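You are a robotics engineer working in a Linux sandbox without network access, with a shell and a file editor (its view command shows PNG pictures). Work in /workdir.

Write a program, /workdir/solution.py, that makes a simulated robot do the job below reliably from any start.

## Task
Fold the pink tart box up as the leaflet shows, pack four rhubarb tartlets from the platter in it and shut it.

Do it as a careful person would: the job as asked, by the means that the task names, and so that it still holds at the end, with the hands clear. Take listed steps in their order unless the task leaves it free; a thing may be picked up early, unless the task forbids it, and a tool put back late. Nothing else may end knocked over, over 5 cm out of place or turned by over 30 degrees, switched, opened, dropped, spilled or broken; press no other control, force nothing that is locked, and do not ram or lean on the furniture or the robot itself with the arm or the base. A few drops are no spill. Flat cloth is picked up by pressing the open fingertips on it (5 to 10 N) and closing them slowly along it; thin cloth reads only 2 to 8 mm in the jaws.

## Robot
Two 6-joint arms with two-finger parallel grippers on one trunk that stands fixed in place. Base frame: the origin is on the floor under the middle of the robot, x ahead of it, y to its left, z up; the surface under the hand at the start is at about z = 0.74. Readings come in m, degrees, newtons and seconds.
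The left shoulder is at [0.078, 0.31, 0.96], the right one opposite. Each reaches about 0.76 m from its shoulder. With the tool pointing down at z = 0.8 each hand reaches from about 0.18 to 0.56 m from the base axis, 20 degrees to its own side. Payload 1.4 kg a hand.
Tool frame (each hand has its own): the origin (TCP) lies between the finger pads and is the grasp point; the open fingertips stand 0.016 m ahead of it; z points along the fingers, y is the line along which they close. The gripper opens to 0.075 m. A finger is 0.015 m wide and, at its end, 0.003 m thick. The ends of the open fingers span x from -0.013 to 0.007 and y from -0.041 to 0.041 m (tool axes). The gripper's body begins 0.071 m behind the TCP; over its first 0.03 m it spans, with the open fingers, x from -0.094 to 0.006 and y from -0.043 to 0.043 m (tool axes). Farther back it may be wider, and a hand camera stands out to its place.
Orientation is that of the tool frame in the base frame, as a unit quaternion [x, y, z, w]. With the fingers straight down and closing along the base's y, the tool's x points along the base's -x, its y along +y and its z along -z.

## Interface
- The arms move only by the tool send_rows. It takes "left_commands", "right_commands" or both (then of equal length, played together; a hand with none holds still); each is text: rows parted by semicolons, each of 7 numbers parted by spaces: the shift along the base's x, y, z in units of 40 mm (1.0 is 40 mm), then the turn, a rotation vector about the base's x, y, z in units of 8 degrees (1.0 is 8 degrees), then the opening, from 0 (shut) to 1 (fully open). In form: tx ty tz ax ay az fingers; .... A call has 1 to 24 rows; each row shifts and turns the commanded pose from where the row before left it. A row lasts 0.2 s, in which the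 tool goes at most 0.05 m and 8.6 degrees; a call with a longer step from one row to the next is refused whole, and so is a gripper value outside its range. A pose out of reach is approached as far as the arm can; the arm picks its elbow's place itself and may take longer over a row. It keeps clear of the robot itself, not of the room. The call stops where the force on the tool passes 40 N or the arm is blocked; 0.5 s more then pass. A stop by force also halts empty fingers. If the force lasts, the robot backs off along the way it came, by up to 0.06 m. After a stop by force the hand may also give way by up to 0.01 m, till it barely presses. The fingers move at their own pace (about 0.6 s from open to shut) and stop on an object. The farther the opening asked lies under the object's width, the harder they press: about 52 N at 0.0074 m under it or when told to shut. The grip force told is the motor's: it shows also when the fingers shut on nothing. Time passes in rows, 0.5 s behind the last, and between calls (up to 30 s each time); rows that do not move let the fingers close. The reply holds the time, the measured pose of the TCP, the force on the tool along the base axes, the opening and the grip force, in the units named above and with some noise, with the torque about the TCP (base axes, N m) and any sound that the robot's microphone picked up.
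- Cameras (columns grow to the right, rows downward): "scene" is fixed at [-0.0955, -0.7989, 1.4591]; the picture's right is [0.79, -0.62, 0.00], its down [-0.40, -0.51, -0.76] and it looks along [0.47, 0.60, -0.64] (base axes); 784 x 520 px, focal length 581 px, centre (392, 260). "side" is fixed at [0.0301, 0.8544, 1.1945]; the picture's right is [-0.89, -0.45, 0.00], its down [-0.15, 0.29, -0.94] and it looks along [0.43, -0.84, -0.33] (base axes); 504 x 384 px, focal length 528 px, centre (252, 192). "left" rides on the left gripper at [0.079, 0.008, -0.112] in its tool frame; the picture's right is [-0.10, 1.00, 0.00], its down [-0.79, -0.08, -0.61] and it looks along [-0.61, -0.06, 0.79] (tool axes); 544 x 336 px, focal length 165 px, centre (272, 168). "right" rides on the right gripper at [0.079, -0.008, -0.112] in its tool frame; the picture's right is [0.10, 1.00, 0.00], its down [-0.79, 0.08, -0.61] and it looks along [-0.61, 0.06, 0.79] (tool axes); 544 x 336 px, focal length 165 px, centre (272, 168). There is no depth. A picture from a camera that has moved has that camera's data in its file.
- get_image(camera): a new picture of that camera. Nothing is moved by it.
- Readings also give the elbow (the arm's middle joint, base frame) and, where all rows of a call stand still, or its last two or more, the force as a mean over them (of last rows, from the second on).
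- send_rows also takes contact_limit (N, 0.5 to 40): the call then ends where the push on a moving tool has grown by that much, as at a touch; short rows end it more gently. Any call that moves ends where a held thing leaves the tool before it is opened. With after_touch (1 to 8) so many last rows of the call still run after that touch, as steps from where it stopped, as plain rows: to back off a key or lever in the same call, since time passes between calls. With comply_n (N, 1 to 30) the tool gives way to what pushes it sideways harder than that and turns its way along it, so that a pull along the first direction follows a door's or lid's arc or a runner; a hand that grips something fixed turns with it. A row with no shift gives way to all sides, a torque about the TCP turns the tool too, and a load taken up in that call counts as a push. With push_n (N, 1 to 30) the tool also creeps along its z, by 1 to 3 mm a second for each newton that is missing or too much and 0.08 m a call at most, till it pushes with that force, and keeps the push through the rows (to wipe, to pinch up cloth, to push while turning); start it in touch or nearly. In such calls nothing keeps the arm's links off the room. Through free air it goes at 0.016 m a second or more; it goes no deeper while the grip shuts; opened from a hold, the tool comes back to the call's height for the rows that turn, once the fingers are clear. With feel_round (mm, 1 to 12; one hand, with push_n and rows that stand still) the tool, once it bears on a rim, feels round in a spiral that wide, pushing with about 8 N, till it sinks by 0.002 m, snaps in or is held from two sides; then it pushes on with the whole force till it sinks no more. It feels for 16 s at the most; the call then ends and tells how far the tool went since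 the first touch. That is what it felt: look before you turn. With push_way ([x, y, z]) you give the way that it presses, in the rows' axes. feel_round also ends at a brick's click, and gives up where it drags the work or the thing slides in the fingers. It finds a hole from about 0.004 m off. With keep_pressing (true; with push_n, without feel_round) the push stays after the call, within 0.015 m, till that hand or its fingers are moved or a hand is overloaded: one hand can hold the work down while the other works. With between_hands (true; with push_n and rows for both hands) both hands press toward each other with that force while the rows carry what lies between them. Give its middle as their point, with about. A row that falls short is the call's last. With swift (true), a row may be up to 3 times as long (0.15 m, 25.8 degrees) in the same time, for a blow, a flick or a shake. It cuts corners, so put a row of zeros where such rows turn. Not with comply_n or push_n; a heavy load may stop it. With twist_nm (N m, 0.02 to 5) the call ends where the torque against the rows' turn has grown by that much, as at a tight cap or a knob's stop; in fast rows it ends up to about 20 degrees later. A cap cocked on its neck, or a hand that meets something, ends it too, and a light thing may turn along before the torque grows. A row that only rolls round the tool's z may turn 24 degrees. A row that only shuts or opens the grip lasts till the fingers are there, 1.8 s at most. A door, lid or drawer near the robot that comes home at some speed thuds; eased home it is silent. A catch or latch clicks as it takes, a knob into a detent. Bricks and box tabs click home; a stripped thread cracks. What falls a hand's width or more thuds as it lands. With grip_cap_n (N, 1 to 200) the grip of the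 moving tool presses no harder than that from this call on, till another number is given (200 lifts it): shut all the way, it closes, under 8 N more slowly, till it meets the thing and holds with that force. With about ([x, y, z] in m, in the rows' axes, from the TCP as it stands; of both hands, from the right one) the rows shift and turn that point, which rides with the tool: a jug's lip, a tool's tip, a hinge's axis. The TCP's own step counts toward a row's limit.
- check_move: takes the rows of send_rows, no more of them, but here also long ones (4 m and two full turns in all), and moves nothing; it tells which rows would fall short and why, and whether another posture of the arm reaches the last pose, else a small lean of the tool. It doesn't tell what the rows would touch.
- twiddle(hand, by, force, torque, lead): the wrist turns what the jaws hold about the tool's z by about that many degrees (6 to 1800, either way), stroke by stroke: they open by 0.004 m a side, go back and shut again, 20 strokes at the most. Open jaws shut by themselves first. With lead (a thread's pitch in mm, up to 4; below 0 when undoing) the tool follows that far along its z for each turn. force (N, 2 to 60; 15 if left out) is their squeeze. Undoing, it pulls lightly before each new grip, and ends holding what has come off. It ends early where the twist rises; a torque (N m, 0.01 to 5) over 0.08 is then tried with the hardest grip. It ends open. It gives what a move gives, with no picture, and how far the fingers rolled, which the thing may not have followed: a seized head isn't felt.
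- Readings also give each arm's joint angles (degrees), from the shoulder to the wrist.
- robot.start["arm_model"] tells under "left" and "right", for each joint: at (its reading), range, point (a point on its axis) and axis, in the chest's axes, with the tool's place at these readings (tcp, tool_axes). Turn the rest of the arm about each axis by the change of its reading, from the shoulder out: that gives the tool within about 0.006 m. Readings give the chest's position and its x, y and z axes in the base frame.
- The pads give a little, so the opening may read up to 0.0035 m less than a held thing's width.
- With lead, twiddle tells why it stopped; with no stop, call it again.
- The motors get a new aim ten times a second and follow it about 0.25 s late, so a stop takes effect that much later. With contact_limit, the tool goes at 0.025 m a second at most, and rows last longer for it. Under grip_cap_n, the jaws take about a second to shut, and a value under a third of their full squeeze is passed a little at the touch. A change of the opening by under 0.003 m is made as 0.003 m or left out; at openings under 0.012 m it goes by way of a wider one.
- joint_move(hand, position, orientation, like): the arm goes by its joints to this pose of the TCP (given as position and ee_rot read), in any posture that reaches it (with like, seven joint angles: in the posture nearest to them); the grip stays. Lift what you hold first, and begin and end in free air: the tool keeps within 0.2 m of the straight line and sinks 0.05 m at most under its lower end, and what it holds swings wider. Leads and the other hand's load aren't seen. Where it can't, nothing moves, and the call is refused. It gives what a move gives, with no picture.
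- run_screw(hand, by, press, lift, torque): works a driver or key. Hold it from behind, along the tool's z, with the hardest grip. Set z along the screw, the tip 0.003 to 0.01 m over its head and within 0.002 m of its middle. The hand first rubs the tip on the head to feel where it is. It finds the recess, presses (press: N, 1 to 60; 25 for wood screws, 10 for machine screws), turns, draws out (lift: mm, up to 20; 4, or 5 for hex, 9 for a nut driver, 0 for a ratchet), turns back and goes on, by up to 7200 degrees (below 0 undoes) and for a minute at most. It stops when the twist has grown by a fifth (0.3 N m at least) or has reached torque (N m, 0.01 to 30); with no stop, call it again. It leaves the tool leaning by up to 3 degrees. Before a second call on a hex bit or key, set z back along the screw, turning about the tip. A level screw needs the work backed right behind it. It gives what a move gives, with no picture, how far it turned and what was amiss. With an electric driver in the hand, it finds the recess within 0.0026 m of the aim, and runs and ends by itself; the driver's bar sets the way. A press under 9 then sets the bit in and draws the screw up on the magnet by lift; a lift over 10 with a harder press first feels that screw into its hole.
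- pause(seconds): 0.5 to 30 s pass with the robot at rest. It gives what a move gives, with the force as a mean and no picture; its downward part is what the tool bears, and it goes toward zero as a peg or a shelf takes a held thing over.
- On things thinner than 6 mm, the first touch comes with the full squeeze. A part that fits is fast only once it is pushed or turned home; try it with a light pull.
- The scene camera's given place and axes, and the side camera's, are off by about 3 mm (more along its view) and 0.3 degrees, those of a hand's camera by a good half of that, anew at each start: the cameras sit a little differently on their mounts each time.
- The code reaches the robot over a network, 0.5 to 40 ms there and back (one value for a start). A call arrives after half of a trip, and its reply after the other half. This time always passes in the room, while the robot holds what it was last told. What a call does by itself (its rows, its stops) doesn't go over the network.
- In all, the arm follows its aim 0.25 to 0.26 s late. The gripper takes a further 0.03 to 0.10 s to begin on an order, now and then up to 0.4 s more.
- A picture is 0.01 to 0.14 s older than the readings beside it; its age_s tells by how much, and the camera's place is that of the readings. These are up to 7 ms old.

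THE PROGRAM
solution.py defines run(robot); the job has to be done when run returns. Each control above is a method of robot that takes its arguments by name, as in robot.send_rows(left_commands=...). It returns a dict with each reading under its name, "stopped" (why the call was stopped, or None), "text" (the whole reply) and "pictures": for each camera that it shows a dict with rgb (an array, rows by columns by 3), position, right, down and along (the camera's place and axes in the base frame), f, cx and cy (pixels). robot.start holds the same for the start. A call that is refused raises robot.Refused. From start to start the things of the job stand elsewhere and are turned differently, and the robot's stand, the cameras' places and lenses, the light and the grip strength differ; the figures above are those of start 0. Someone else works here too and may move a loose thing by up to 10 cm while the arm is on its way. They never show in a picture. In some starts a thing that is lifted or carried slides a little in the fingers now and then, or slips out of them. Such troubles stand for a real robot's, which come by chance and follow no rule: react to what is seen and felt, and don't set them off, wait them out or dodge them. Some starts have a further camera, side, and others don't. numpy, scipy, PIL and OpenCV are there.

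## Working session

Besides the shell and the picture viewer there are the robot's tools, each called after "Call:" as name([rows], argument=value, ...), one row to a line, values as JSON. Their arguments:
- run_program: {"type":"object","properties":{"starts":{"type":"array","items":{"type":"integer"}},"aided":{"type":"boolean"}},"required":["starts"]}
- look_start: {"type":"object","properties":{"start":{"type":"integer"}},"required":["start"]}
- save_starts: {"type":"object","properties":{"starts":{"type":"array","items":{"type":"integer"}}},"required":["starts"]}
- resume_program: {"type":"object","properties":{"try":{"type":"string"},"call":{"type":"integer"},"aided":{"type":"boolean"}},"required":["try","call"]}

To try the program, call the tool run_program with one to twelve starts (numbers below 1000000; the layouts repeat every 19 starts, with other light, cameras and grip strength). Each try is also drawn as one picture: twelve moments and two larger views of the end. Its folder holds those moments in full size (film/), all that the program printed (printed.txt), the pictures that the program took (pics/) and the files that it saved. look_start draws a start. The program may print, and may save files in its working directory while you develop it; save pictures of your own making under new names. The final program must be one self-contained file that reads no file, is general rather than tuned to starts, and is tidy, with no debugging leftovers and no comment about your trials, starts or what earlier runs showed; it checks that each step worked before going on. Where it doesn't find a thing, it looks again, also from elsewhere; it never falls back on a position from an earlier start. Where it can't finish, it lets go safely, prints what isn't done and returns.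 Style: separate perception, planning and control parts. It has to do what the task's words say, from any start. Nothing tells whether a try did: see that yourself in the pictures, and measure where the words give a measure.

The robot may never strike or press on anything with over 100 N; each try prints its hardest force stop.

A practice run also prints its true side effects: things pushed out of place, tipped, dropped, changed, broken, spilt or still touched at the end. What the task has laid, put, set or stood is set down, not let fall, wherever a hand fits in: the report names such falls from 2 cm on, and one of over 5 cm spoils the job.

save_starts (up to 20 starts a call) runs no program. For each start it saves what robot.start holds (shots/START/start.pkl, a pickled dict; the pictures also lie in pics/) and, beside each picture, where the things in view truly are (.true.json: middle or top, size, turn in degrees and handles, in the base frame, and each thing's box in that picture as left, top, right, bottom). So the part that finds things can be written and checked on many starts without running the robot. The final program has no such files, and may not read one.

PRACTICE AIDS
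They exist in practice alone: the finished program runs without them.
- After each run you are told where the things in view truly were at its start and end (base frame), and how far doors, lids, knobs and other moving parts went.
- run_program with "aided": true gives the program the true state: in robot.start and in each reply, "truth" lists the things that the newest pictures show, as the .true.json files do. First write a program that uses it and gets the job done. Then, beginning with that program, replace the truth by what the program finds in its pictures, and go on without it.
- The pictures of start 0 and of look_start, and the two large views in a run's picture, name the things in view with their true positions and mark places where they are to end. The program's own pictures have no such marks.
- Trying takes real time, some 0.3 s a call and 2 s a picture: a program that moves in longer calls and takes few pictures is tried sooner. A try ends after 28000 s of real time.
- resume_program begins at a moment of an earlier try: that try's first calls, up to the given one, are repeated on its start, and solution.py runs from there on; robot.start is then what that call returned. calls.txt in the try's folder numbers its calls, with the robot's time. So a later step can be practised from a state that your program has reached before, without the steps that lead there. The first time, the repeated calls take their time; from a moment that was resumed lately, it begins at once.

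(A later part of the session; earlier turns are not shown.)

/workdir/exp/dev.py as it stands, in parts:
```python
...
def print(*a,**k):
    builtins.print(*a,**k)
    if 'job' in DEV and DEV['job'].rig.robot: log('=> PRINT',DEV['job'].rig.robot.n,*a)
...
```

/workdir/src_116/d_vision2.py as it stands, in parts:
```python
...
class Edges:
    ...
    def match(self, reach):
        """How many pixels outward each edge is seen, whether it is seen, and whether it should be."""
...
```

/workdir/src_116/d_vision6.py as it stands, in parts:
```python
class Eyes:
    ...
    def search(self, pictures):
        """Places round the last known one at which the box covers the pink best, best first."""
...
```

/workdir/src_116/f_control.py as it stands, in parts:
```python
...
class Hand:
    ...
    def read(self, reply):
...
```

```bash
cd /workdir && for r in 240 243 247; do echo "## $r"; awk '/CK pack/{p=1} p' runs/118_start$r/trace.txt | grep -E "^== .*(hold near|hold far|shut_lid)|top=| N=|NW=" | grep -v "^=>" | cut -c1-130; done; echo; grep -h -A1 "blocked\|out of reach" runs/{093,095,102,107,118}_*/trace.txt | grep -v "^--" | cut -c1-150 | head -50
```

```text
## 240
== 574 hold far l0.4 325,-238,5
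== 581 hold near r0.0 324,-242,5
585 seize r -85,0,24 d1,0,-2 w3.2 F-3,-2,8 g51 b2,-2,0 N=92 
== 606 shut_lid grip r0.1 389,-226,18
== 627 hold far l0.4 396,-228,22
== 633 hold near r0.0 397,-231,22
637 seize r -87,1,21 d-6,0,-6 w2.9 F3,1,-1 g51 b-2,-6,0 tilt2 N=88 in=98 top=81 
639 spread r -102,0,21 d-14,0,-6 w2.5 F6,5,-2 g51 b-16,-8,-1 tilt2 F=88 in=101 top=78 
== 649 shut_lid grip r0.1 384,-236,22
667 tuck l 4,63,70 d-1,0,-6 w36.2 F0,1,3 g1 b-1,-6,1 lid=81 NW=87 
## 243
== 571 hold far r0.1 363,-103,6
== 576 hold near l0.1 362,-102,6
== 590 shut_lid grip r0.4 359,-102,6
595 push_lid r -21,-17,126 d5,13,37 w0.0 F-2,-7,17 g41 b20,10,4 lid=41 NW=84 NB=95 bk=91 
== 610 hold far l0.2 372,-96,11
== 616 hold near r0.0 374,-97,11
621 seize r -86,-4,21 d-4,-4,-6 w2.7 F2,1,1 g54 b2,-5,0 tilt2 N=88 top=79 in=100 
623 spread r -97,-3,19 d-8,-3,-8 w2.7 F8,2,-1 g54 b-8,-7,0 top=76 in=103 
== 634 shut_lid grip r0.1 360,-99,10
638 push_lid r -28,-29,91 d-2,1,2 w0.0 F-2,1,2 g40 b3,-2,-1 lid=60 NW=86 bk=90 
## 247
== 580 hold far l0.4 376,-179,12
== 587 hold near r0.0 376,-180,11
591 seize r -87,2,26 d1,2,-1 w3.1 F-2,0,6 g52 b4,-5,0 N=92 
== 602 shut_lid grip r0.2 380,-178,11
== 623 hold far l0.4 381,-176,13
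== 629 hold near r0.0 382,-176,13
633 seize r -86,-1,22 d-5,-1,-4 w2.8 F3,1,0 g51 b3,-7,1 tilt2 N=88 top=80 in=99 
634 hold r -93,-3,22 d-4,-3,-4 w2.8 F6,3,-3 g52 b-4,-8,1 tilt2 top=79 in=100 
635 spread r -98,-2,22 d-9,-2,-4 w2.8 F7,3,-2 g52 b-8,-9,0 tilt2 top=77 in=102 
== 646 shut_lid grip r0.1 375,-178,13

   ! 336 stopped row 15 (right hand): the arm was blocked (hand on something outside); the commanded pose is now the measured one
336 raise_pan r 85,-227,11 d0,0,0 w41.2 F-4,0,4 g0 b-2,-2,-1 FW=16 FAIL
   ! 98 stopped row 3 (right hand): the arm was blocked (hand on something outside); the commanded pose is now the measured one
98 press r 0,163,0 d0,0,0 w74.6 F-2,1,5 g0 b5,-3,-1 FAIL
   ! 346 stopped row 3 (right hand): the arm was blocked (hand on something outside); the commanded pose is now the measured one
346 press r 90,-226,-2 d0,0,0 w74.8 F0,0,4 g0 b0,-4,-1 FAIL
   ! 119 right hand out of reach, appro row 1 (row 1: the arm can't take that pose from this posture; short by 0.0 m and 3.0 degrees)
119 check_gri r -31,143,19 d0,0,0 w9.7 F0,-1,-1 g2 b0,-12,0 tilt4 in=66 top=6 FAIL
   ! 374 stopped row 15 (right hand): the arm was blocked (hand on something outside); the commanded pose is now the measured one
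374 raise_pan r 86,-202,9 d0,0,0 w40.8 F-3,0,2 g0 b-11,1,0 FW=17 FAIL
   ! 359 stopped row 15 (right hand): the arm was blocked (hand on something outside); the commanded pose is now the measured one
359 raise_pan r 88,-202,9 d0,0,0 w40.3 F-2,1,3 g0 b-5,0,0 FW=16 FAIL
   ! 323 stopped row 15 (right hand): the arm was blocked (hand on something outside); the commanded pose is now the measured one
323 raise_pan r 80,-225,10 d0,0,0 w41.2 F-3,0,3 g0 b-6,6,0 FW=16 FAIL
   ! 229 left hand out of reach, approa row 1 (row 1: the arm can't take that pose from this posture; short by 0.0 m and 3.0 degrees)
229 lift_fron l 0,149,42 d0,0,0 w32.0 F0,1,0 g0 b0,-3,-1 in=51 FAIL
   ! 193 left hand out of reach, approa row 3 (row 3: the arm would meet the other arm; short by 0.026 m and 1.0 degrees)
193 let_go l 47,82,36 d0,0,0 w31.8 F0,-1,0 g0 b5,-1,0 FF=92 F=76 FAIL
   ! 352 stopped row 15 (right hand): the arm was blocked (hand on something outside); the commanded pose is now the measured one
352 raise_pan r 83,-231,12 d0,0,0 w40.6 F0,0,2 g0 b-12,0,-1 FW=16 FAIL
   ! 386 stopped row 15 (right hand): the arm was blocked (hand on something outside); the commanded pose is now the measured one
386 raise_pan r 86,-205,13 d0,0,0 w40.3 F-1,-1,3 g0 b-3,-4,-1 FW=7 FAIL
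   ! 27 stopped row 3 (right hand): the arm was blocked (hand on something outside); the commanded pose is now the measured one
27 press r 107,-28,-3 d0,0,0 w74.7 F2,-1,5 g0 b0,-2,0 FAIL
   ! 327 right hand out of reach, appro row 1 (row 1: the arm can't take that pose from this posture; short by 0.0 m and 3.0 degrees)
327 check_gri r -4,143,22 d0,0,0 w10.5 F0,0,1 g2 b0,-17,-1 tilt2 in=65 top=6 FAIL
   ! 538 stopped row 15 (right hand): the arm was blocked (hand on something outside); the commanded pose is now the measured one
538 raise_pan r 85,-226,9 d0,0,0 w41.0 F-1,1,2 g0 b-2,-1,-1 FW=0 FAIL
   ! 564 stopped row 15 (right hand): the arm was blocked (hand on something outside); the commanded pose is now the measured one
564 raise_pan r 87,-229,12 d0,0,0 w41.0 F-3,0,4 g0 b-4,-1,0 FW=16 FAIL
   ! 355 stopped row 15 (right hand): the arm was blocked (hand on something outside); the commanded pose is now the measured one
355 raise_pan r 86,-204,13 d0,0,0 w40.3 F0,0,3 g0 b-3,-1,-1 FW=15 FAIL
   ! 326 stopped row 15 (right hand): the arm was blocked (hand on something outside); the commanded pose is now the measured one
326 raise_pan r 84,-226,9 d0,0,0 w40.6 F-1,-2,2 g0 b-14,2,-1 FW=16 FAIL
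   ! 319 stopped row 15 (right hand): the arm was blocked (hand on something outside); the commanded pose is now the measured one
319 raise_pan r 85,-203,12 d0,0,0 w40.1 F0,-1,3 g0 b-9,-3,0 FW=16 FAIL
   ! 96 stopped row 19 (right hand): the arm was blocked (hand on something outside); the commanded pose is now the measured one
96 raise_pan r -5,148,20 d0,0,0 w52.8 F-2,-1,3 g0 b3,-7,0 in=16 FAIL
   ! 58 stopped row 15 (right hand): the arm was blocked (hand on something outside); the commanded pose is now the measured one
58 raise_pan r 94,0,13 d0,0,0 w51.4 F-2,-2,2 g0 b-6,-5,0 F=17 FAIL
   ! 266 stopped row 2 (left hand): the arm was blocked; the commanded pose is now the measured one
267 roll_in l 43,76,12 d0,1,0 w8.5 F1,-1,0 g58 b4,-8,-2 in=123 top=56 FAIL
   ! 451 stopped row 10 (left hand): the arm was blocked; the commanded pose is now the measured one
451 pack l 38,-38,67 d0,0,0 w65.1 F0,0,0 g0 b1,-2,0 FAIL
   ! 448 stopped row 15 (right hand): the arm was blocked (hand on something outside); the commanded pose is now the measured one
448 raise_pan r 88,-230,13 d0,0,0 w40.6 F-3,0,3 g0 b-2,-4,-1 FW=8 FAIL
   ! 330 stopped row 15 (right hand): the arm was blocked (hand on something outside); the commanded pose is now the measured one
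330 raise_pan r 79,-224,10 d0,0,0 w40.9 F-2,0,4 g0 b-6,6,-2 FW=0 FAIL
   ! 92 stopped row 3 (right hand): the arm was blocked (hand on something outside); the commanded pose is now the measured one
92 press r 1,166,1 d0,0,0 w74.4 F0,0,6 g0 b-1,-5,0 FAIL
```

```bash
cd /workdir && n=$(grep -n "PRINT.*does not reach" runs/118_start244/trace.txt | head -1 | cut -d: -f1); sed -n "$((n-22)),$((n+6))p" runs/118_start244/trace.txt | grep -v "^   T" | cut -c1-150; python3 - <<'EOF'
import glob,re,collections
C=collections.Counter()
for f in sorted(glob.glob('/workdir/runs/1[01]*_start*/trace.txt')+glob.glob('/workdir/runs/09[0-5]_start*/trace.txt')):
    L=open(f).read().split('\n'); hold=None
    for i,l in enumerate(L):
        if l.startswith('==') and ' hold ' in l: hold=l.split()[3]
        if l.startswith('==') and 'front ear' in l:
            b=[x for x in L[i+1:i+12] if re.match(r'\d+ fold_ear',x)]
            if len(b)<3: continue
            m=re.search(r'[NF]F=(\d+)',b[2].replace('NF=2 ','') if 'far' in l else b[2]); w=float(re.search(r' w([\d.]+)',b[2])[1])
            ok=m and int(m[1])>110 and w<3.5
            C[l.split()[3],hold,bool(ok)]+=1
            if not ok: print(f[14:27],l,hold,'|',b[2][:90])
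print(C)
EOF
```

```text
512 LOOK ri 69 e3,-5,0 F89+4 fr89+5 
513 pack r 41,38,13 d1,1,1 w50.3 F-1,0,4 g1 b3,-6,0 
514 pack r 40,38,76 d0,0,-4 w65.5 F0,1,-2 g0 b3,-6,0 
=> 515 pack pick r-0.1 b3,-6,0
== 515 pack pick l-0.4 441,-140,7
516 travel r 40,37,76 d0,0,0 w65.5 F0,0,-1 g0 b3,-6,0 
517 travel r -188,-242,224 d2,0,2 w65.5 F2,0,0 g0 b3,-6,0 
518 travel l -95,557,222 d0,0,0 w65.3 F-2,0,1 g0 b3,-6,0 
519 travel l -111,459,80 d1,0,1 w75.0 F1,0,-1 g0 b3,-6,0 
521 lower_rou l -112,457,46 d-2,0,-1 w75.0 F0,2,2 g0 b3,-6,0 
523 lower_rou l -111,456,17 d-1,0,0 w75.0 F0,0,2 g0 b3,-6,0 
523 lower_rou l -111,456,17 d0,0,0 w75.0 F0,0,2 g0 b3,-6,0 
525 close_gen l -110,456,17 d0,0,0 w59.0 F0,0,0 g0 b3,-6,0 
526 close_gen l -110,456,17 d0,0,0 w55.9 F0,0,0 g0 b3,-6,0 
527 close_gen l -110,456,17 d0,0,0 w53.0 F1,1,0 g1 b3,-6,0 
528 close_gen l -110,456,17 d0,0,0 w50.3 F0,0,0 g1 b3,-6,0 
529 close_gen l -110,456,17 d0,0,0 w50.3 F1,1,1 g1 b3,-6,0 
531 pack l -112,458,79 d0,-1,1 w50.3 F0,-1,-2 g1 b3,-6,0 
532 pack l -34,34,74 d-1,3,-5 w50.3 F-2,4,-2 g1 b3,-6,0 
533 LOOK le 73 e-4,7,0 FB92-5 
=> 533 pack pick l-0.4 b-3,8,0
=> PRINT 533 packing tartlet 4: the left hand does not reach
535 let_go l -52,66,143 d0,3,2 w66.3 F3,-3,0 g0 b-3,8,0 
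539 LOOK leriscsi 79 e3,-3,0 NW84+5 
540 travel l -90,560,222 d0,0,1 w66.3 F2,1,1 g0 b3,-4,0 
541 travel r 5,-4,157 d-4,0,-3 w75.0 F-3,-1,-1 g0 b3,-4,0 
545 LOOK leriscsi 89 e3,-4,0  
091_start35/t == 242 fold_ear far front ear l0.0 418,-35,7 near | 249 fold_ear l 71,45,31 d-2,-1,0 w0.0 F-4,2,1 g45 b-6,-7,0 F=70 
091_start35/t == 315 fold_ear far front ear l0.7 409,-43,6 near | 322 fold_ear l 55,59,34 d0,-1,2 w0.0 F-4,4,0 g44 b-3,-8,1 F=70 
091_start35/t == 376 fold_ear far front ear l0.9 481,-17,11 near | 383 fold_ear l 55,60,28 d1,0,-3 w0.0 F-4,3,0 g46 b-1,-2,2 F=72 
091_start35/t == 406 fold_ear far front ear l0.9 482,-15,12 near | 413 fold_ear l 42,76,32 d0,0,0 w0.0 F-4,3,0 g45 b-3,1,2 FF=-1 F=67 FAIL
091_start35/t == 445 fold_ear far front ear l0.3 410,-42,7 near | 452 fold_ear l 63,50,33 d-1,-2,1 w0.0 F-4,2,1 g45 b-5,-8,1 F=64 FF=1 FB=91 
091_start41/t == 182 fold_ear near front ear r0.0 422,-170,21 far | 187 fold_ear r -59,107,36 d0,0,0 w2.1 F0,-2,2 g55 b-5,-2,0 NF=62 FAIL
093_start56/t == 190 fold_ear far front ear r0.0 368,-196,11 near | 196 fold_ear r 70,48,30 d-3,1,-1 w2.2 F-2,0,1 g52 b5,-3,2 NF=3 FF=157 
118_start250/ == 191 fold_ear near front ear r0.2 418,-176,17 inner | 200 fold_ear r -21,47,52 d55,-8,21 w17.2 F10,-4,-1 g56 b-178,3,-108 tilt9 NF=2 top=10 in=2
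Counter({('far', 'near', True): 75, ('near', 'inner', True): 64, ('near', 'far', True): 18, ('far', 'inner', True): 8, ('far', 'near', False): 6, ('near', 'far', False): 1, ('near', 'inner', False): 1})
```

```bash
cd /workdir && ls && wc -l src/* && diff -r src src_116
```

```text
__pycache__
cal16.pkl
ed.py
exp
fake.py
fall.sh
final.sh
fits.pkl
lib.py
mk.sh
pics
pn.pk
runs
shots
show.py
solution.py
solution_094.py
solution_108.py
solution_116.py
src
src_081
src_085
src_087
src_090
src_091
src_092
src_093
src_094
src_095
src_102
src_107
src_116
start0
t1.py
t10.py
t11.py
t12.py
t13.py
t14.py
t15.py
t16.py
t17.py
t18.py
t2.py
t20.py
t21.py
t22.py
t23.py
t24.py
t25.py
t26.py
t27.py
t3.py
t30.py
t31.py
t32.py
t33.py
t34.py
t35.py
t36.py
t37.py
t4.py
t40.py
t41.py
t42.py
t43.py
t44.py
t45.py
t46.py
t47.py
t48.py
t49.py
t5.py
t50.py
t51.py
t52.py
t53.py
t54.py
t55.py
t56.py
t57.py
t58.py
t59.py
t6.py
t60.py
t61.py
t62.py
t63.py
t64.py
t65.py
t66.py
t7.py
t70.py
t71.py
t72.py
t73.py
t8.py
t9.py
t_dim.py
t_kin.py
tarts.pk
true_poses.pkl
v
vp.py
   100 src/a_geometry.py
   133 src/b_arm.py
   101 src/c_box.py
    76 src/d_vision.py
   114 src/d_vision2.py
   184 src/d_vision3.py
    70 src/d_vision4.py
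    68 src/d_vision5.py
   111 src/d_vision6.py
   298 src/e_plan.py
   356 src/e_plan2.py
   245 src/f_control.py
   244 src/g_moves.py
   232 src/h_folds.py
   320 src/i_job.py
  2652 total
diff -r src/e_plan2.py src_116/e_plan2.py
278,282d277
< def spread_step(angles):
<     """Each hand takes a side wall and leans it out, which makes room for the lid's wings."""
<     return Step(angles, hold_strokes("near", 85), hold_strokes("far", 85))
< 
< 
diff -r src/h_folds.py src_116/h_folds.py
3d2
<     jammed = False
176d174
<             self.jammed = True
188,197d185
< 
<     def spread(self, stroke):
<         """Pull the side walls apart, as far as their locked ears let them go."""
<         hand = self.hold(stroke)
<         outward = self.tracker.box[:3, :3] @ stroke.panel.outward
<         self.rig.glide(hand, hand.target, push=4 * outward - 2.5 * Z, rest=6)
<         self.rig.glide(hand, hand.target, push=-2.5 * Z, rest=1)
<         self.tracker.expect_creases({"near": 89, "far": 89}, 2)
<         self.release()
<         self.see(hand, {})
diff -r src/i_job.py src_116/i_job.py
214c214
<                          lambda: folds.flatten(folds.prepare(flatten_step(self.angles, name, 172))))
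---
>                          lambda: folds.flatten(folds.prepare(flatten_step(self.angles, name, 168))))
280,291c280,282
<         folds, planner = self.folds, self.planner
< 
<         def action():
<             if folds.jammed:
<                 folds.jammed = False
<                 folds.spread(folds.prepare(spread_step(self.angles)))
<             push, tuck = lid_step(self.angles), tuck_step(self.angles)
<             if not planner.choose(tuck, self.tracker.box):
<                 folds.move_box(planner.best_place([push, tuck]))
<             folds.shut_lid(folds.prepare(push, [tuck]))
< 
<         self.achieve("shutting the lid", lambda: slope_of("lid", self.angles) > 172, action)
---
>         folds = self.folds
>         self.achieve("shutting the lid", lambda: slope_of("lid", self.angles) > 172,
>                      lambda: folds.shut_lid(folds.prepare(lid_step(self.angles), [tuck_step(self.angles)])))
```

```bash
cd /workdir && cat src/f_control.py src/g_moves.py
```

```text
# =====================================================================================
# Control
# =====================================================================================

ROW_TIME, LEAST_STEP = 0.2, 0.003
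WRIST_DELAY = np.array([0, 0, 0, 0.1, 0.1, 0.1])


class Hand:
    """One arm: its readings, its aim, and how far friction keeps each joint from its aim."""

    def __init__(self, side, tracker, reply):
        self.side, self.tracker, self.model = side, tracker, tracker.arms[side]
        self.motors, self.direction = None, np.zeros(6)
        self.read(reply)
        self.aim = self.motors.copy()
        self.lead = np.zeros(6)
        self.friction = np.radians([[0.27, 1.45, 0.95, 1.0, 0.95, 0.8]] * 2)
        self.opening = self.width
        self.goal = self.q
        self.holding = None
        self.adrift = False
        self.extra = np.zeros(6)

    def read(self, reply):
        side = self.side
        motors = np.radians(reply[f"{side}_joint angles"])[Arm.JOINTS]
        tool, jac = self.model.jacobian(motors)
        rest = np.array(reply[f"{side}_position"]) - tool[:3, 3]
        motors += jac[:3].T @ np.linalg.solve(jac[:3] @ jac[:3].T + 0.04 * np.eye(3), rest)
        if self.motors is not None:
            change = motors - self.motors
            change[np.abs(change) < np.radians(0.12)] = 0
            self.direction = np.clip(self.direction + change / np.radians(0.2), -1, 1)
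            self.tracker.arm_moved(side, change)
        self.motors = motors
        self.width = reply[f"{side}_gripper_width"]
        self.squeeze = reply[f"{side}_grasp_force"]

    @property
    def arm(self):
        return self.tracker.arm(self.side)

    @property
    def q(self):
        return self.motors + self.tracker.joint_error(self.side, self.motors, self.direction)

    @property
    def pose(self):
        return self.arm.forward(self.q)

    @property
    def target(self):
        return self.arm.forward(self.goal)

    def lag(self, tool):
        """How far the fingertips are from those of a tool pose."""
        return length(apply(self.pose, TIPS) - apply(tool, TIPS))

    def aims(self, path, pushes=None, at=TIPS):
        """Motor aims that make the arm follow true joint angles and push with given forces."""
        result, before = [], self.goal
        for k, q in enumerate(path):
            change, before = q - before, q
            moving = np.abs(change) > np.radians(0.04)
            self.lead = np.where(moving, np.sign(change), self.lead)
            push = np.zeros(3) if pushes is None else pushes[k]
            lead, load = self.lead * (length(push) < 8), self.arm.strain(q, push, at)
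            drag = np.where(lead > 0, self.friction[0], self.friction[1]) * lead
            ahead = (path[k + 1] - q) / ROW_TIME * WRIST_DELAY if k + 1 < len(path) else 0
            result.append(q - self.tracker.joint_error(self.side, q, lead) + drag + load + ahead)
        self.goal = path[-1]
        return result

    def learn_friction(self):
        """After a free move, the distance of each joint from its aim is its friction."""
        lag = (self.aim - self.motors) * self.lead
        for j in np.flatnonzero(self.lead * self.direction > 0.5):
            row = 0 if self.lead[j] > 0 else 1
            self.friction[row, j] += 0.4 * (np.clip(lag[j], -0.003, 0.045) - self.friction[row, j])

    def rows(self, aims, openings):
        rows = []
        for aim, opening in zip(aims, openings):
            step = difference(self.model.forward(self.aim), self.model.forward(aim))
            values = [*step[:3] / 0.04, *np.degrees(step[3:]) / 8, min(1, opening / FULL_OPEN)]
            rows.append(" ".join(f"{v:.5f}" for v in values))
            self.aim, self.opening = aim, opening
        return ";".join(rows)


class Rig:
    """Both arms and the cameras."""

    def __init__(self, robot):
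        self.robot = robot
        start = robot.start
        chest = pose(np.array(start["chest axes"]).T, np.round(start["chest position"], 3))
        self.tracker = Tracker({s: Arm(start["arm_model"][s], chest) for s in SIDES})
        self.hands = {side: Hand(side, self.tracker, start) for side in SIDES}
        self.reply, self.heard = start, ""

    def take(self, reply):
        self.reply = reply
        self.heard += reply.get("heard") or ""
        for hand in self.hands.values():
            hand.read(reply)

    def picture(self, name):
        data = self.robot.get_image(camera=name)["pictures"][name]
        joints = {side: (hand.motors.copy(), hand.direction.copy()) for side, hand in self.hands.items()}
        return self.masked(Picture(name, data, joints))

    def masked(self, picture):
        """Mark the robot, as it stands now, in a picture."""
        centres, radii = map(np.concatenate, zip(*(h.arm.balls(h.q, h.width) for h in self.hands.values())))
        picture.hide(centres, radii + 0.003, self.tracker.camera(picture)[0])
        return picture

    def send(self, hand, aims, opening=None, tries=3, **options):
        """Send motor aims, one a row; long steps are split. False if the arm was stopped."""
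        openings = np.broadcast_to(hand.opening if opening is None else opening, len(aims))
        steps, start, before = [], hand.aim, hand.aim
        for aim, width in zip(aims, openings):
            aim = np.clip(aim, hand.model.low + 0.005, hand.model.high - 0.005)
            step = difference(hand.model.forward(before), hand.model.forward(aim))
            count = 1 + int(max(np.linalg.norm(step[:3]) / 0.048, np.linalg.norm(step[3:]) / 0.145))
            steps += [(before + (aim - before) * (i + 1) / count, width) for i in range(count)]
            before = aim
        for first in range(0, len(steps), 24):
            rows = hand.rows(*zip(*steps[first:first + 24]))
            self.take(self.robot.send_rows(**{f"{hand.side}_commands": rows}, **options))
            stop, short = self.reply["stopped"], re.search(r"row (\d+):[^;]*; short by ([\d.]+) m", self.reply["text"])
            if short and not stop:
                reached = first + int(short[1]) - (float(short[2]) > 0.005)
                hand.aim, hand.goal, hand.adrift = steps[reached - 1][0] if reached else start, hand.q, True
                return False
            if stop:
                hand.aim, hand.goal = hand.motors.copy(), hand.q
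                other = self.other(hand)
                hand.adrift = other.adrift = True
                kept, other.aim = other.aim, other.motors.copy()
                if other.holding and tries:
                    self.send(other, [kept], tries=0)
                row = re.search(r"row (\d+)", stop)
                if row and tries > 1 and "force" not in stop:
                    left = steps[first + int(row[1]) - ("held thing" in stop):]
                    return bool(left) and self.send(hand, *zip(*left), tries - 1, **options)
                return False
        return True

    def anchor(self, hand):
        """After a stop or a row that fell short the commanded pose is not known; a joint move sets it anew."""
        tool = hand.model.forward(hand.motors)
        hand.aim, hand.adrift = hand.motors.copy(), False
        self.take(self.robot.joint_move(
            hand=hand.side, position=tool[:3, 3].tolist(),
            orientation=Rotation.from_matrix(tool[:3, :3]).as_quat().tolist(),
            like=np.insert(np.degrees(hand.motors), 2, 0).tolist()))
        hand.goal = hand.q

    def follow(self, hand, path, opening=None, pushes=None, rest=0, firmly=False, at=TIPS, **options):
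        """Go through true postures, one a row, and stay for `rest` rows. False if the arm was stopped."""
        if not firmly:
            hand.extra = np.zeros(6)
        aims = [aim + hand.extra for aim in hand.aims(path, pushes, at)]
        openings = list(np.broadcast_to(hand.opening if opening is None else opening, len(aims)))
        done = self.send(hand, aims + aims[-1:] * rest, openings + openings[-1:] * rest, **options)
        hand.goal = path[-1] if done else hand.q
        return done

    def settle(self, hand, goal, tolerance=0.0018, tries=4):
        """Work the fingertips in free air up to a pose; the sticky big joints move least."""
        for _ in range(tries):
            hand.learn_friction()
            tool, jac = hand.arm.jacobian(hand.q)
            error = apply(goal, TIP * Z) - apply(tool, TIP * Z)
            if np.linalg.norm(error) < tolerance:
                break
            hand.goal = hand.q
            if np.linalg.norm(error) > 0.007:
                target = hand.arm.solve(goal)[0]
            else:
                ease = np.array([0.3, 0, 0.6, 1, 1, 0])
                step = ease * (jac[:3].T @ np.linalg.solve(
                    jac[:3] * ease @ jac[:3].T + 3e-4 * np.eye(3), error))
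                target = hand.q + step * (np.abs(step) > np.radians(0.08))
            self.nudge(hand, target - hand.q)
        hand.goal = hand.q

    def nudge(self, hand, change):
        """Turn some joints a little, by aiming just beyond their friction."""
        lead = np.where(change != 0, np.sign(change), hand.lead)
        fresh = hand.motors + change + np.where(lead > 0, *hand.friction) * lead
        self.send(hand, [np.where(change != 0, fresh, hand.aim)] * 2)
        hand.lead = lead

    def glide(self, hand, tools, opening=None, push=None, step=0.01, degrees=6.0, **options):
        """Straight lines through poses, with one opening and push for all or one for each."""
        tools = np.reshape(tools, (-1, 4, 4))
        pushes = np.broadcast_to(0.0 if push is None else push, (len(tools), 3))
        legs = [line(a, b, step, degrees) for a, b in zip([hand.target, *tools], tools)]
        before = [hand.target, *itertools.chain(*legs)][-2]
        last = difference(before, tools[-1])
        if length(last[:3]) + 0.18 * length(last[3:]) > 0.008:
            legs[-1][-1:] = [moved(before, share * last) for share in (0.55, 0.85, 1)]
        counts = [len(leg) for leg in legs]
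        path, margin = hand.arm.solve(np.concatenate(legs))
        if margin.min() < -12:
            raise Stuck(f"the {hand.side} hand does not reach")
        path = np.clip(path, hand.arm.low, hand.arm.high)
        if np.ndim(opening):
            before = [hand.opening, *opening]
            opening = np.concatenate([np.linspace(a, b, n + 1)[1:] * (b > 0)
                                      for a, b, n in zip(before, opening, counts)])
        return self.follow(hand, path, opening, np.repeat(pushes, counts, 0), **options)

    def insist(self, hand, tool, opening=None, push=None, most=14, tolerance=0.004, tries=2):
        """Reach a pose against a springy load by aiming beyond it, with `most` newtons."""
        for _ in range(tries):
            if not self.glide(hand, tool, opening, push, firmly=True):
                return False
            hand.extra = hand.extra + hand.goal - hand.q
            jacobian = hand.arm.jacobian(hand.q)[1]
            force = np.linalg.lstsq(jacobian[:3].T, hand.extra * Arm.STIFFNESS, rcond=None)[0]
            hand.extra *= min(1, most / (length(force) + 1e-9))
            if length(apply(hand.pose, TIP * Z) - apply(tool, TIP * Z)) < tolerance:
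                return True
        return False

    def relax(self, hand):
        """Aim at where the arm is, so that it pushes no more."""
        self.send(hand, [hand.motors] * 2)
        hand.goal = hand.q

    def grip(self, hand, opening, rows=2, **options):
        return self.send(hand, [hand.aim] * rows, opening, **options)

    def wait(self, seconds):
        self.take(self.robot.pause(seconds=seconds))

    def other(self, hand):
        return self.hands[SIDES[1 - SIDES.index(hand.side)]]


SET_TIME = 3.5  # seconds that a crease takes to set


class Moves:
    """Free travel, and the small motions that the steps are made of."""

    def __init__(self, rig, eyes, planner):
        self.rig, self.eyes, self.planner, self.tracker = rig, eyes, planner, rig.tracker
        self.stroke = None

    def travel(self, hand, tool, opening=None):
        """Go to a pose on a way that keeps clear of everything."""
        other = self.rig.other(hand)
        if hand.adrift:
            self.rig.anchor(hand)
        end, margin = hand.arm.solve(tool)
        if margin < -2:
            raise Stuck(f"the {hand.side} hand does not reach")
        width = max(hand.width, opening or 0)
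        stops = self.planner.route(hand.side, hand.goal, end, width, self.planner.standing(other))
        path = [q for a, b in zip([hand.goal, *stops], stops) for q in joint_path(hand.arm, a, b)]
        if not self.rig.follow(hand, path, opening):
            raise Stuck(f"the {hand.side} arm was stopped")
        if hand.lag(tool) > 0.016:
            self.rig.anchor(hand)
            self.rig.glide(hand, tool)

    def park(self, hand):
        outward = np.sign(hand.model.points[0, 1]) * 25
        spot = hand.model.points[0] + 0.24 * heading(outward) + 0.06 * Z
        if length(hand.pose[:3, 3] - spot) > 0.03:
            self.travel(hand, pose(turn_deg(Z, outward) @ DOWN, spot))

    def reach(self, stroke, opening=FULL_OPEN):
        """Bring a hand to the first pose of its stroke, with the other arm out of the way."""
        hand = self.rig.hands[stroke.side]
        other = self.rig.other(hand)
        balls = other.arm.balls(other.q, other.width)
        if not other.holding and gap(balls, self.planner.sweep(stroke, self.tracker.box)[0]) < 0.08:
            self.park(other)
        self.travel(hand, self.tracker.box @ stroke.tools[0], opening)
        return hand

    def begin(self, stroke, opening=FULL_OPEN):
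        """Reach for a stroke, and see from there that the box is still where it was."""
        self.stroke = stroke
        hand, before = self.reach(stroke, opening), self.tracker["place"]
        self.eyes.look(hand.side)
        if length((self.tracker["place"] - before) * (1, 1, 0.15)) > 0.02:
            raise Stuck("the box has been moved")
        return hand

    def see(self, hand, expected):
        """See whether the creases that a hand has worked on have come to rest as expected."""
        self.tracker.expect_creases(expected, 6)
        self.eyes.look(hand.side, *self.eyes.fixed)

    def lookouts(self, spot, sides=SIDES):
        """The strokes from which a hand can look at a spot on the table, best first."""
        box = self.tracker.box
        step = lookout_step(self.tracker.angles, apply(inverse(box), (*spot[:2], TABLE)), sides)
        return self.planner.ranked(step.strokes, box, spare=0.5)

    def overlook(self, spot, choice=0):
        """Bring a hand to one of the places from which it sees a spot. Returns its camera's name."""
        strokes = self.lookouts(spot)
        if not strokes:
            raise Stuck("no hand gets a view")
        stroke = strokes[7 * choice % len(strokes)]
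        self.park(self.rig.other(self.rig.hands[stroke.side]))
        return self.reach(stroke).side

    def press(self, hand, tool, force, sideways=0, tolerance=0.0025):
        """Set the fingertips down at a pose and lean on them."""
        rig = self.rig
        rig.glide(hand, shifted(tool, 0.008 * Z), step=0.015)
        rig.settle(hand, shifted(tool, 0.007 * Z), tolerance)
        rig.glide(hand, shifted(tool, -0.003 * Z), step=0.006)
        if not rig.glide(hand, [hand.pose] * 3, push=[-0.45 * force * Z, -0.8 * force * Z, sideways - force * Z]):
            raise Stuck("the push was stopped")

    def let_off(self, hand):
        """Ease a push before lifting, so that the hand does not spring."""
        here, hand.holding = hand.pose, None
        self.rig.glide(hand, here, push=-3 * Z, rest=1)
        self.rig.glide(hand, [shifted(here, 0.006 * Z), shifted(here, 0.075 * Z)], step=0.02)

    def let_go(self, hand, opening=GAPE):
        """Open the jaws and draw the fingers back, toward the shoulder where the reach ends."""
        hand.holding, here = None, hand.target
        inward = unit((hand.model.points[0] - here[:3, 3]) * (1, 1, 0))
        ends = np.array([shifted(backed(here, 0.07), shift * inward) for shift in np.arange(0, 0.05, 0.005)])
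        self.rig.glide(hand, [here, here, ends[np.minimum(hand.arm.solve(ends)[1], 0).argmax()]], opening, step=0.02)

    def seize(self, hand, *tools):
        """Take a panel by its faces."""
        self.rig.glide(hand, tools, step=0.015)
        if apply(inverse(tools[-1]) @ hand.pose, TIPS)[2] < TIP - 0.009:
            raise Stuck("a finger has landed on the card")
        self.rig.grip(hand, 0.0)
        self.check_grip(hand)

    def check_grip(self, hand):
        """Jaws that have crept shut hold weakly; they grip in full when shut from a little open."""
        if hand.squeeze < 20:
            self.rig.send(hand, [hand.aim] * 4, [0.01, 0.01, 0, 0])
        if hand.width < 0.0008:
            raise Stuck("the jaws are empty")

    def carried(self, hand, grip):
        """The box has gone along with a hand that had the pose `grip` in the box frame."""
        rotation = hand.pose[:3, :3] @ grip[:3, :3].T
        rotation = turn(Z * np.arctan2(rotation[1, 0] - rotation[0, 1], rotation[0, 0] + rotation[1, 1]))
        self.box_at(pose(rotation, apply(hand.pose, TIPS) - rotation @ apply(grip, TIPS)))

    def box_at(self, box):
        self.tracker.expect_box([*box[:2, 3], np.arctan2(box[1, 0], box[0, 0])], 0.005)

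    def clasp(self, hand, stroke, rest, degrees, force):
        """Shut the jaws on a slanting panel, which stands it up. Returns their way."""
        rig, panel, box = self.rig, stroke.panel, self.tracker.box
        bite = min(BITE, panel.depth * np.sin(np.radians(rest)) - CARD)
        first = box @ clasp_pose(stroke, rest, bite)[0]
        rig.glide(hand, [shifted(hand.target, 0.008 * Z), shifted(first, 0.008 * Z), first], FULL_OPEN,
                  np.outer([0, 0, bite < BITE], -3 * Z), degrees=8)
        slants = np.linspace(1 / np.tan(np.radians(rest)), 1 / np.tan(np.radians(degrees)), 7)
        way = [clasp_pose(stroke, np.degrees(np.arctan2(1, slant)), bite) for slant in slants]
        tools, widths = map(np.array, zip(*way))
        rig.glide(hand, box @ tools, np.where(widths > 0.011, widths - 0.004, 0), -force * Z,
                  step=0.02, rest=1)
        self.check_grip(hand)
        self.carried(hand, tools[-1])
        return tools, widths

    def move_box(self, goal):
        """Slide the box toward a pose by one of its side walls."""
        planner, box, angles = self.planner, self.tracker.box, self.tracker.angles
        way = np.array(line(box, goal, 0.02, 6))
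        strokes = [s for name in ("near", "far") if angles[name] >= RAISED for s in hold_strokes(name, 86)]
        strokes = planner.ranked(clear_of_card(strokes, angles), box)
        reaches = [(np.minimum.accumulate(planner.rate(s, way)) > 0).sum() for s in strokes]
        if not any(reaches):
            raise Stuck("no hand can slide the box")
        stroke, goal = strokes[np.argmax(reaches)], way[max(reaches) - 1]
        self.park(self.rig.other(self.rig.hands[stroke.side]))
        if angles[stroke.name] < 70:
            hand = self.begin(stroke)
            self.clasp(hand, stroke, angles[stroke.name], 90, 2)
        else:
            hand = self.begin(stroke, GAPE)
            self.seize(hand, self.tracker.box @ face_pose(stroke, (angles[stroke.name] + 88) / 2))
        grip = inverse(self.tracker.box) @ hand.pose
        self.rig.glide(hand, [box @ grip for box in line(self.tracker.box, goal, 0.015, 4)], push=-2 * Z, step=0.04)
        self.carried(hand, grip)
        self.let_go(hand)
        self.see(hand, {stroke.name: max(angles[stroke.name], rest_angle(84))})

    def hold(self, stroke):
        """Steady the box by one of its panels, or by standing on it."""
        if stroke.kind == "straddle":
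            return self.square_up(stroke)
        hand = self.begin(stroke, stroke.width[0])
        tool = self.tracker.box @ stroke.tools[1]
        if stroke.kind == "pin":
            self.press(hand, tool, stroke.push[1], tolerance=0.005)
        elif stroke.kind == "stop":
            self.rig.glide(hand, self.tracker.box @ stroke.tools[1:], rest=1)
        else:
            now, due = (on_face(a, 0.8 * stroke.panel.depth)[0] for a in (
                slope_of(stroke.name, self.tracker.angles), stroke.degrees))
            above, down = (self.tracker.box @ shifted(t, (now - due) * stroke.panel.outward) for t in stroke.tools)
            self.seize(hand, above, down)
            self.rig.glide(hand, tool, push=-2.5 * Z)
        hand.holding = stroke
        return hand

    def square_up(self, stroke):
        """One hand holds a side wall upright till the other stands on both back ears."""
        rig, planner, tracker = self.rig, self.planner, self.tracker
        grips = [s for wall in ("near", "far") for s in hold_strokes(wall, 91, (0.065, 0.04)) if s.side != stroke.side]
        grips = planner.ranked(clear_of_card(grips, tracker.angles), tracker.box, planner.sweep(stroke, tracker.box))
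        if not grips:
            raise Stuck("no hand reaches a side wall")
        helper = self.hold(grips[0])
        tracker.expect_crease(grips[0].name, 90, 2)
        hand = self.begin(stroke)
        box, angles, loose = tracker.box, tracker.angles, "near" if grips[0].name == "far" else "far"
        tools = [box @ shifted(stroke.tools[1], ear_seat(loose, a, angles) - ear_seat(loose, 92, angles))
                 for a in np.linspace(angles[loose], 92, 4)]
        rig.glide(hand, shifted(tools[0], 0.008 * Z), step=0.015)
        rig.settle(hand, shifted(tools[0], 0.007 * Z), 0.0025)
        rig.glide(hand, tools, push=-2 * Z, step=0.005, rest=1)
        rig.glide(hand, [hand.pose] * 2, push=np.outer((0.5, 1), -stroke.push[1] * Z))
        if hand.pose[2, 3] < tools[-1][2, 3] - 0.012:
            raise Stuck("the fingertips have missed the back ears")
        hand.holding = stroke
        tracker.expect_creases({"near": 91, "far": 91}, 2)
        self.let_go(helper)
        return hand

    def release(self):
        """The hands that steady the box let go of it."""
        for hand in self.rig.hands.values():
            if hand.holding and hand.holding.push.any():
                self.let_off(hand)
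            elif hand.holding:
                stroke, hand.holding = hand.holding, None
                away = hand.target @ inverse(stroke.tools[-1]) @ stroke.tools[0]
                self.rig.glide(hand, [hand.target] * 2 + [away], stroke.width[0], step=0.02)

    def withdraw(self):
        """Stop pushing, let go and back both hands out of the box, the working hand first."""
        rig, to_box, frames = self.rig, inverse(self.tracker.box), panel_frames(self.tracker.angles)
        for hand in sorted(rig.hands.values(), key=lambda hand: bool(hand.holding)):
            tips = apply(to_box @ hand.pose, TIPS)
            if hand.holding or min(tips[2] - WALL, box_distance(tips, frames)) < 0.02:
                rig.relax(hand)
                self.let_go(hand, max(hand.width + 0.016, GAPE))
                if hand.squeeze > 4:
                    rig.grip(hand, FULL_OPEN)
        for hand in rig.hands.values():
            if hand.adrift:
                rig.anchor(hand)

    def prepare(self, step, later=()):
        """Get the box to where a step can be done and have it steadied. Returns the stroke."""
        planner, tracker = self.planner, self.tracker
        for hand in self.rig.hands.values():
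            if hand.holding and any(map(hand.holding.is_like, step.holders or [])):
                strokes = [s for s in step.strokes if s.side != hand.side]
                for stroke in planner.ranked(strokes, tracker.box, planner.standing(hand)):
                    return stroke
        self.release()
        for moves in range(4):
            choice = planner.choose(step, tracker.box, 0.1)
            if choice and (moves or not planner.teeters()):
                if choice[1]:
                    self.hold(choice[1])
                return choice[0]
            later = list(later)
            self.move_box(planner.best_place([step, *later]))
        raise Stuck("the hands do not reach")
```

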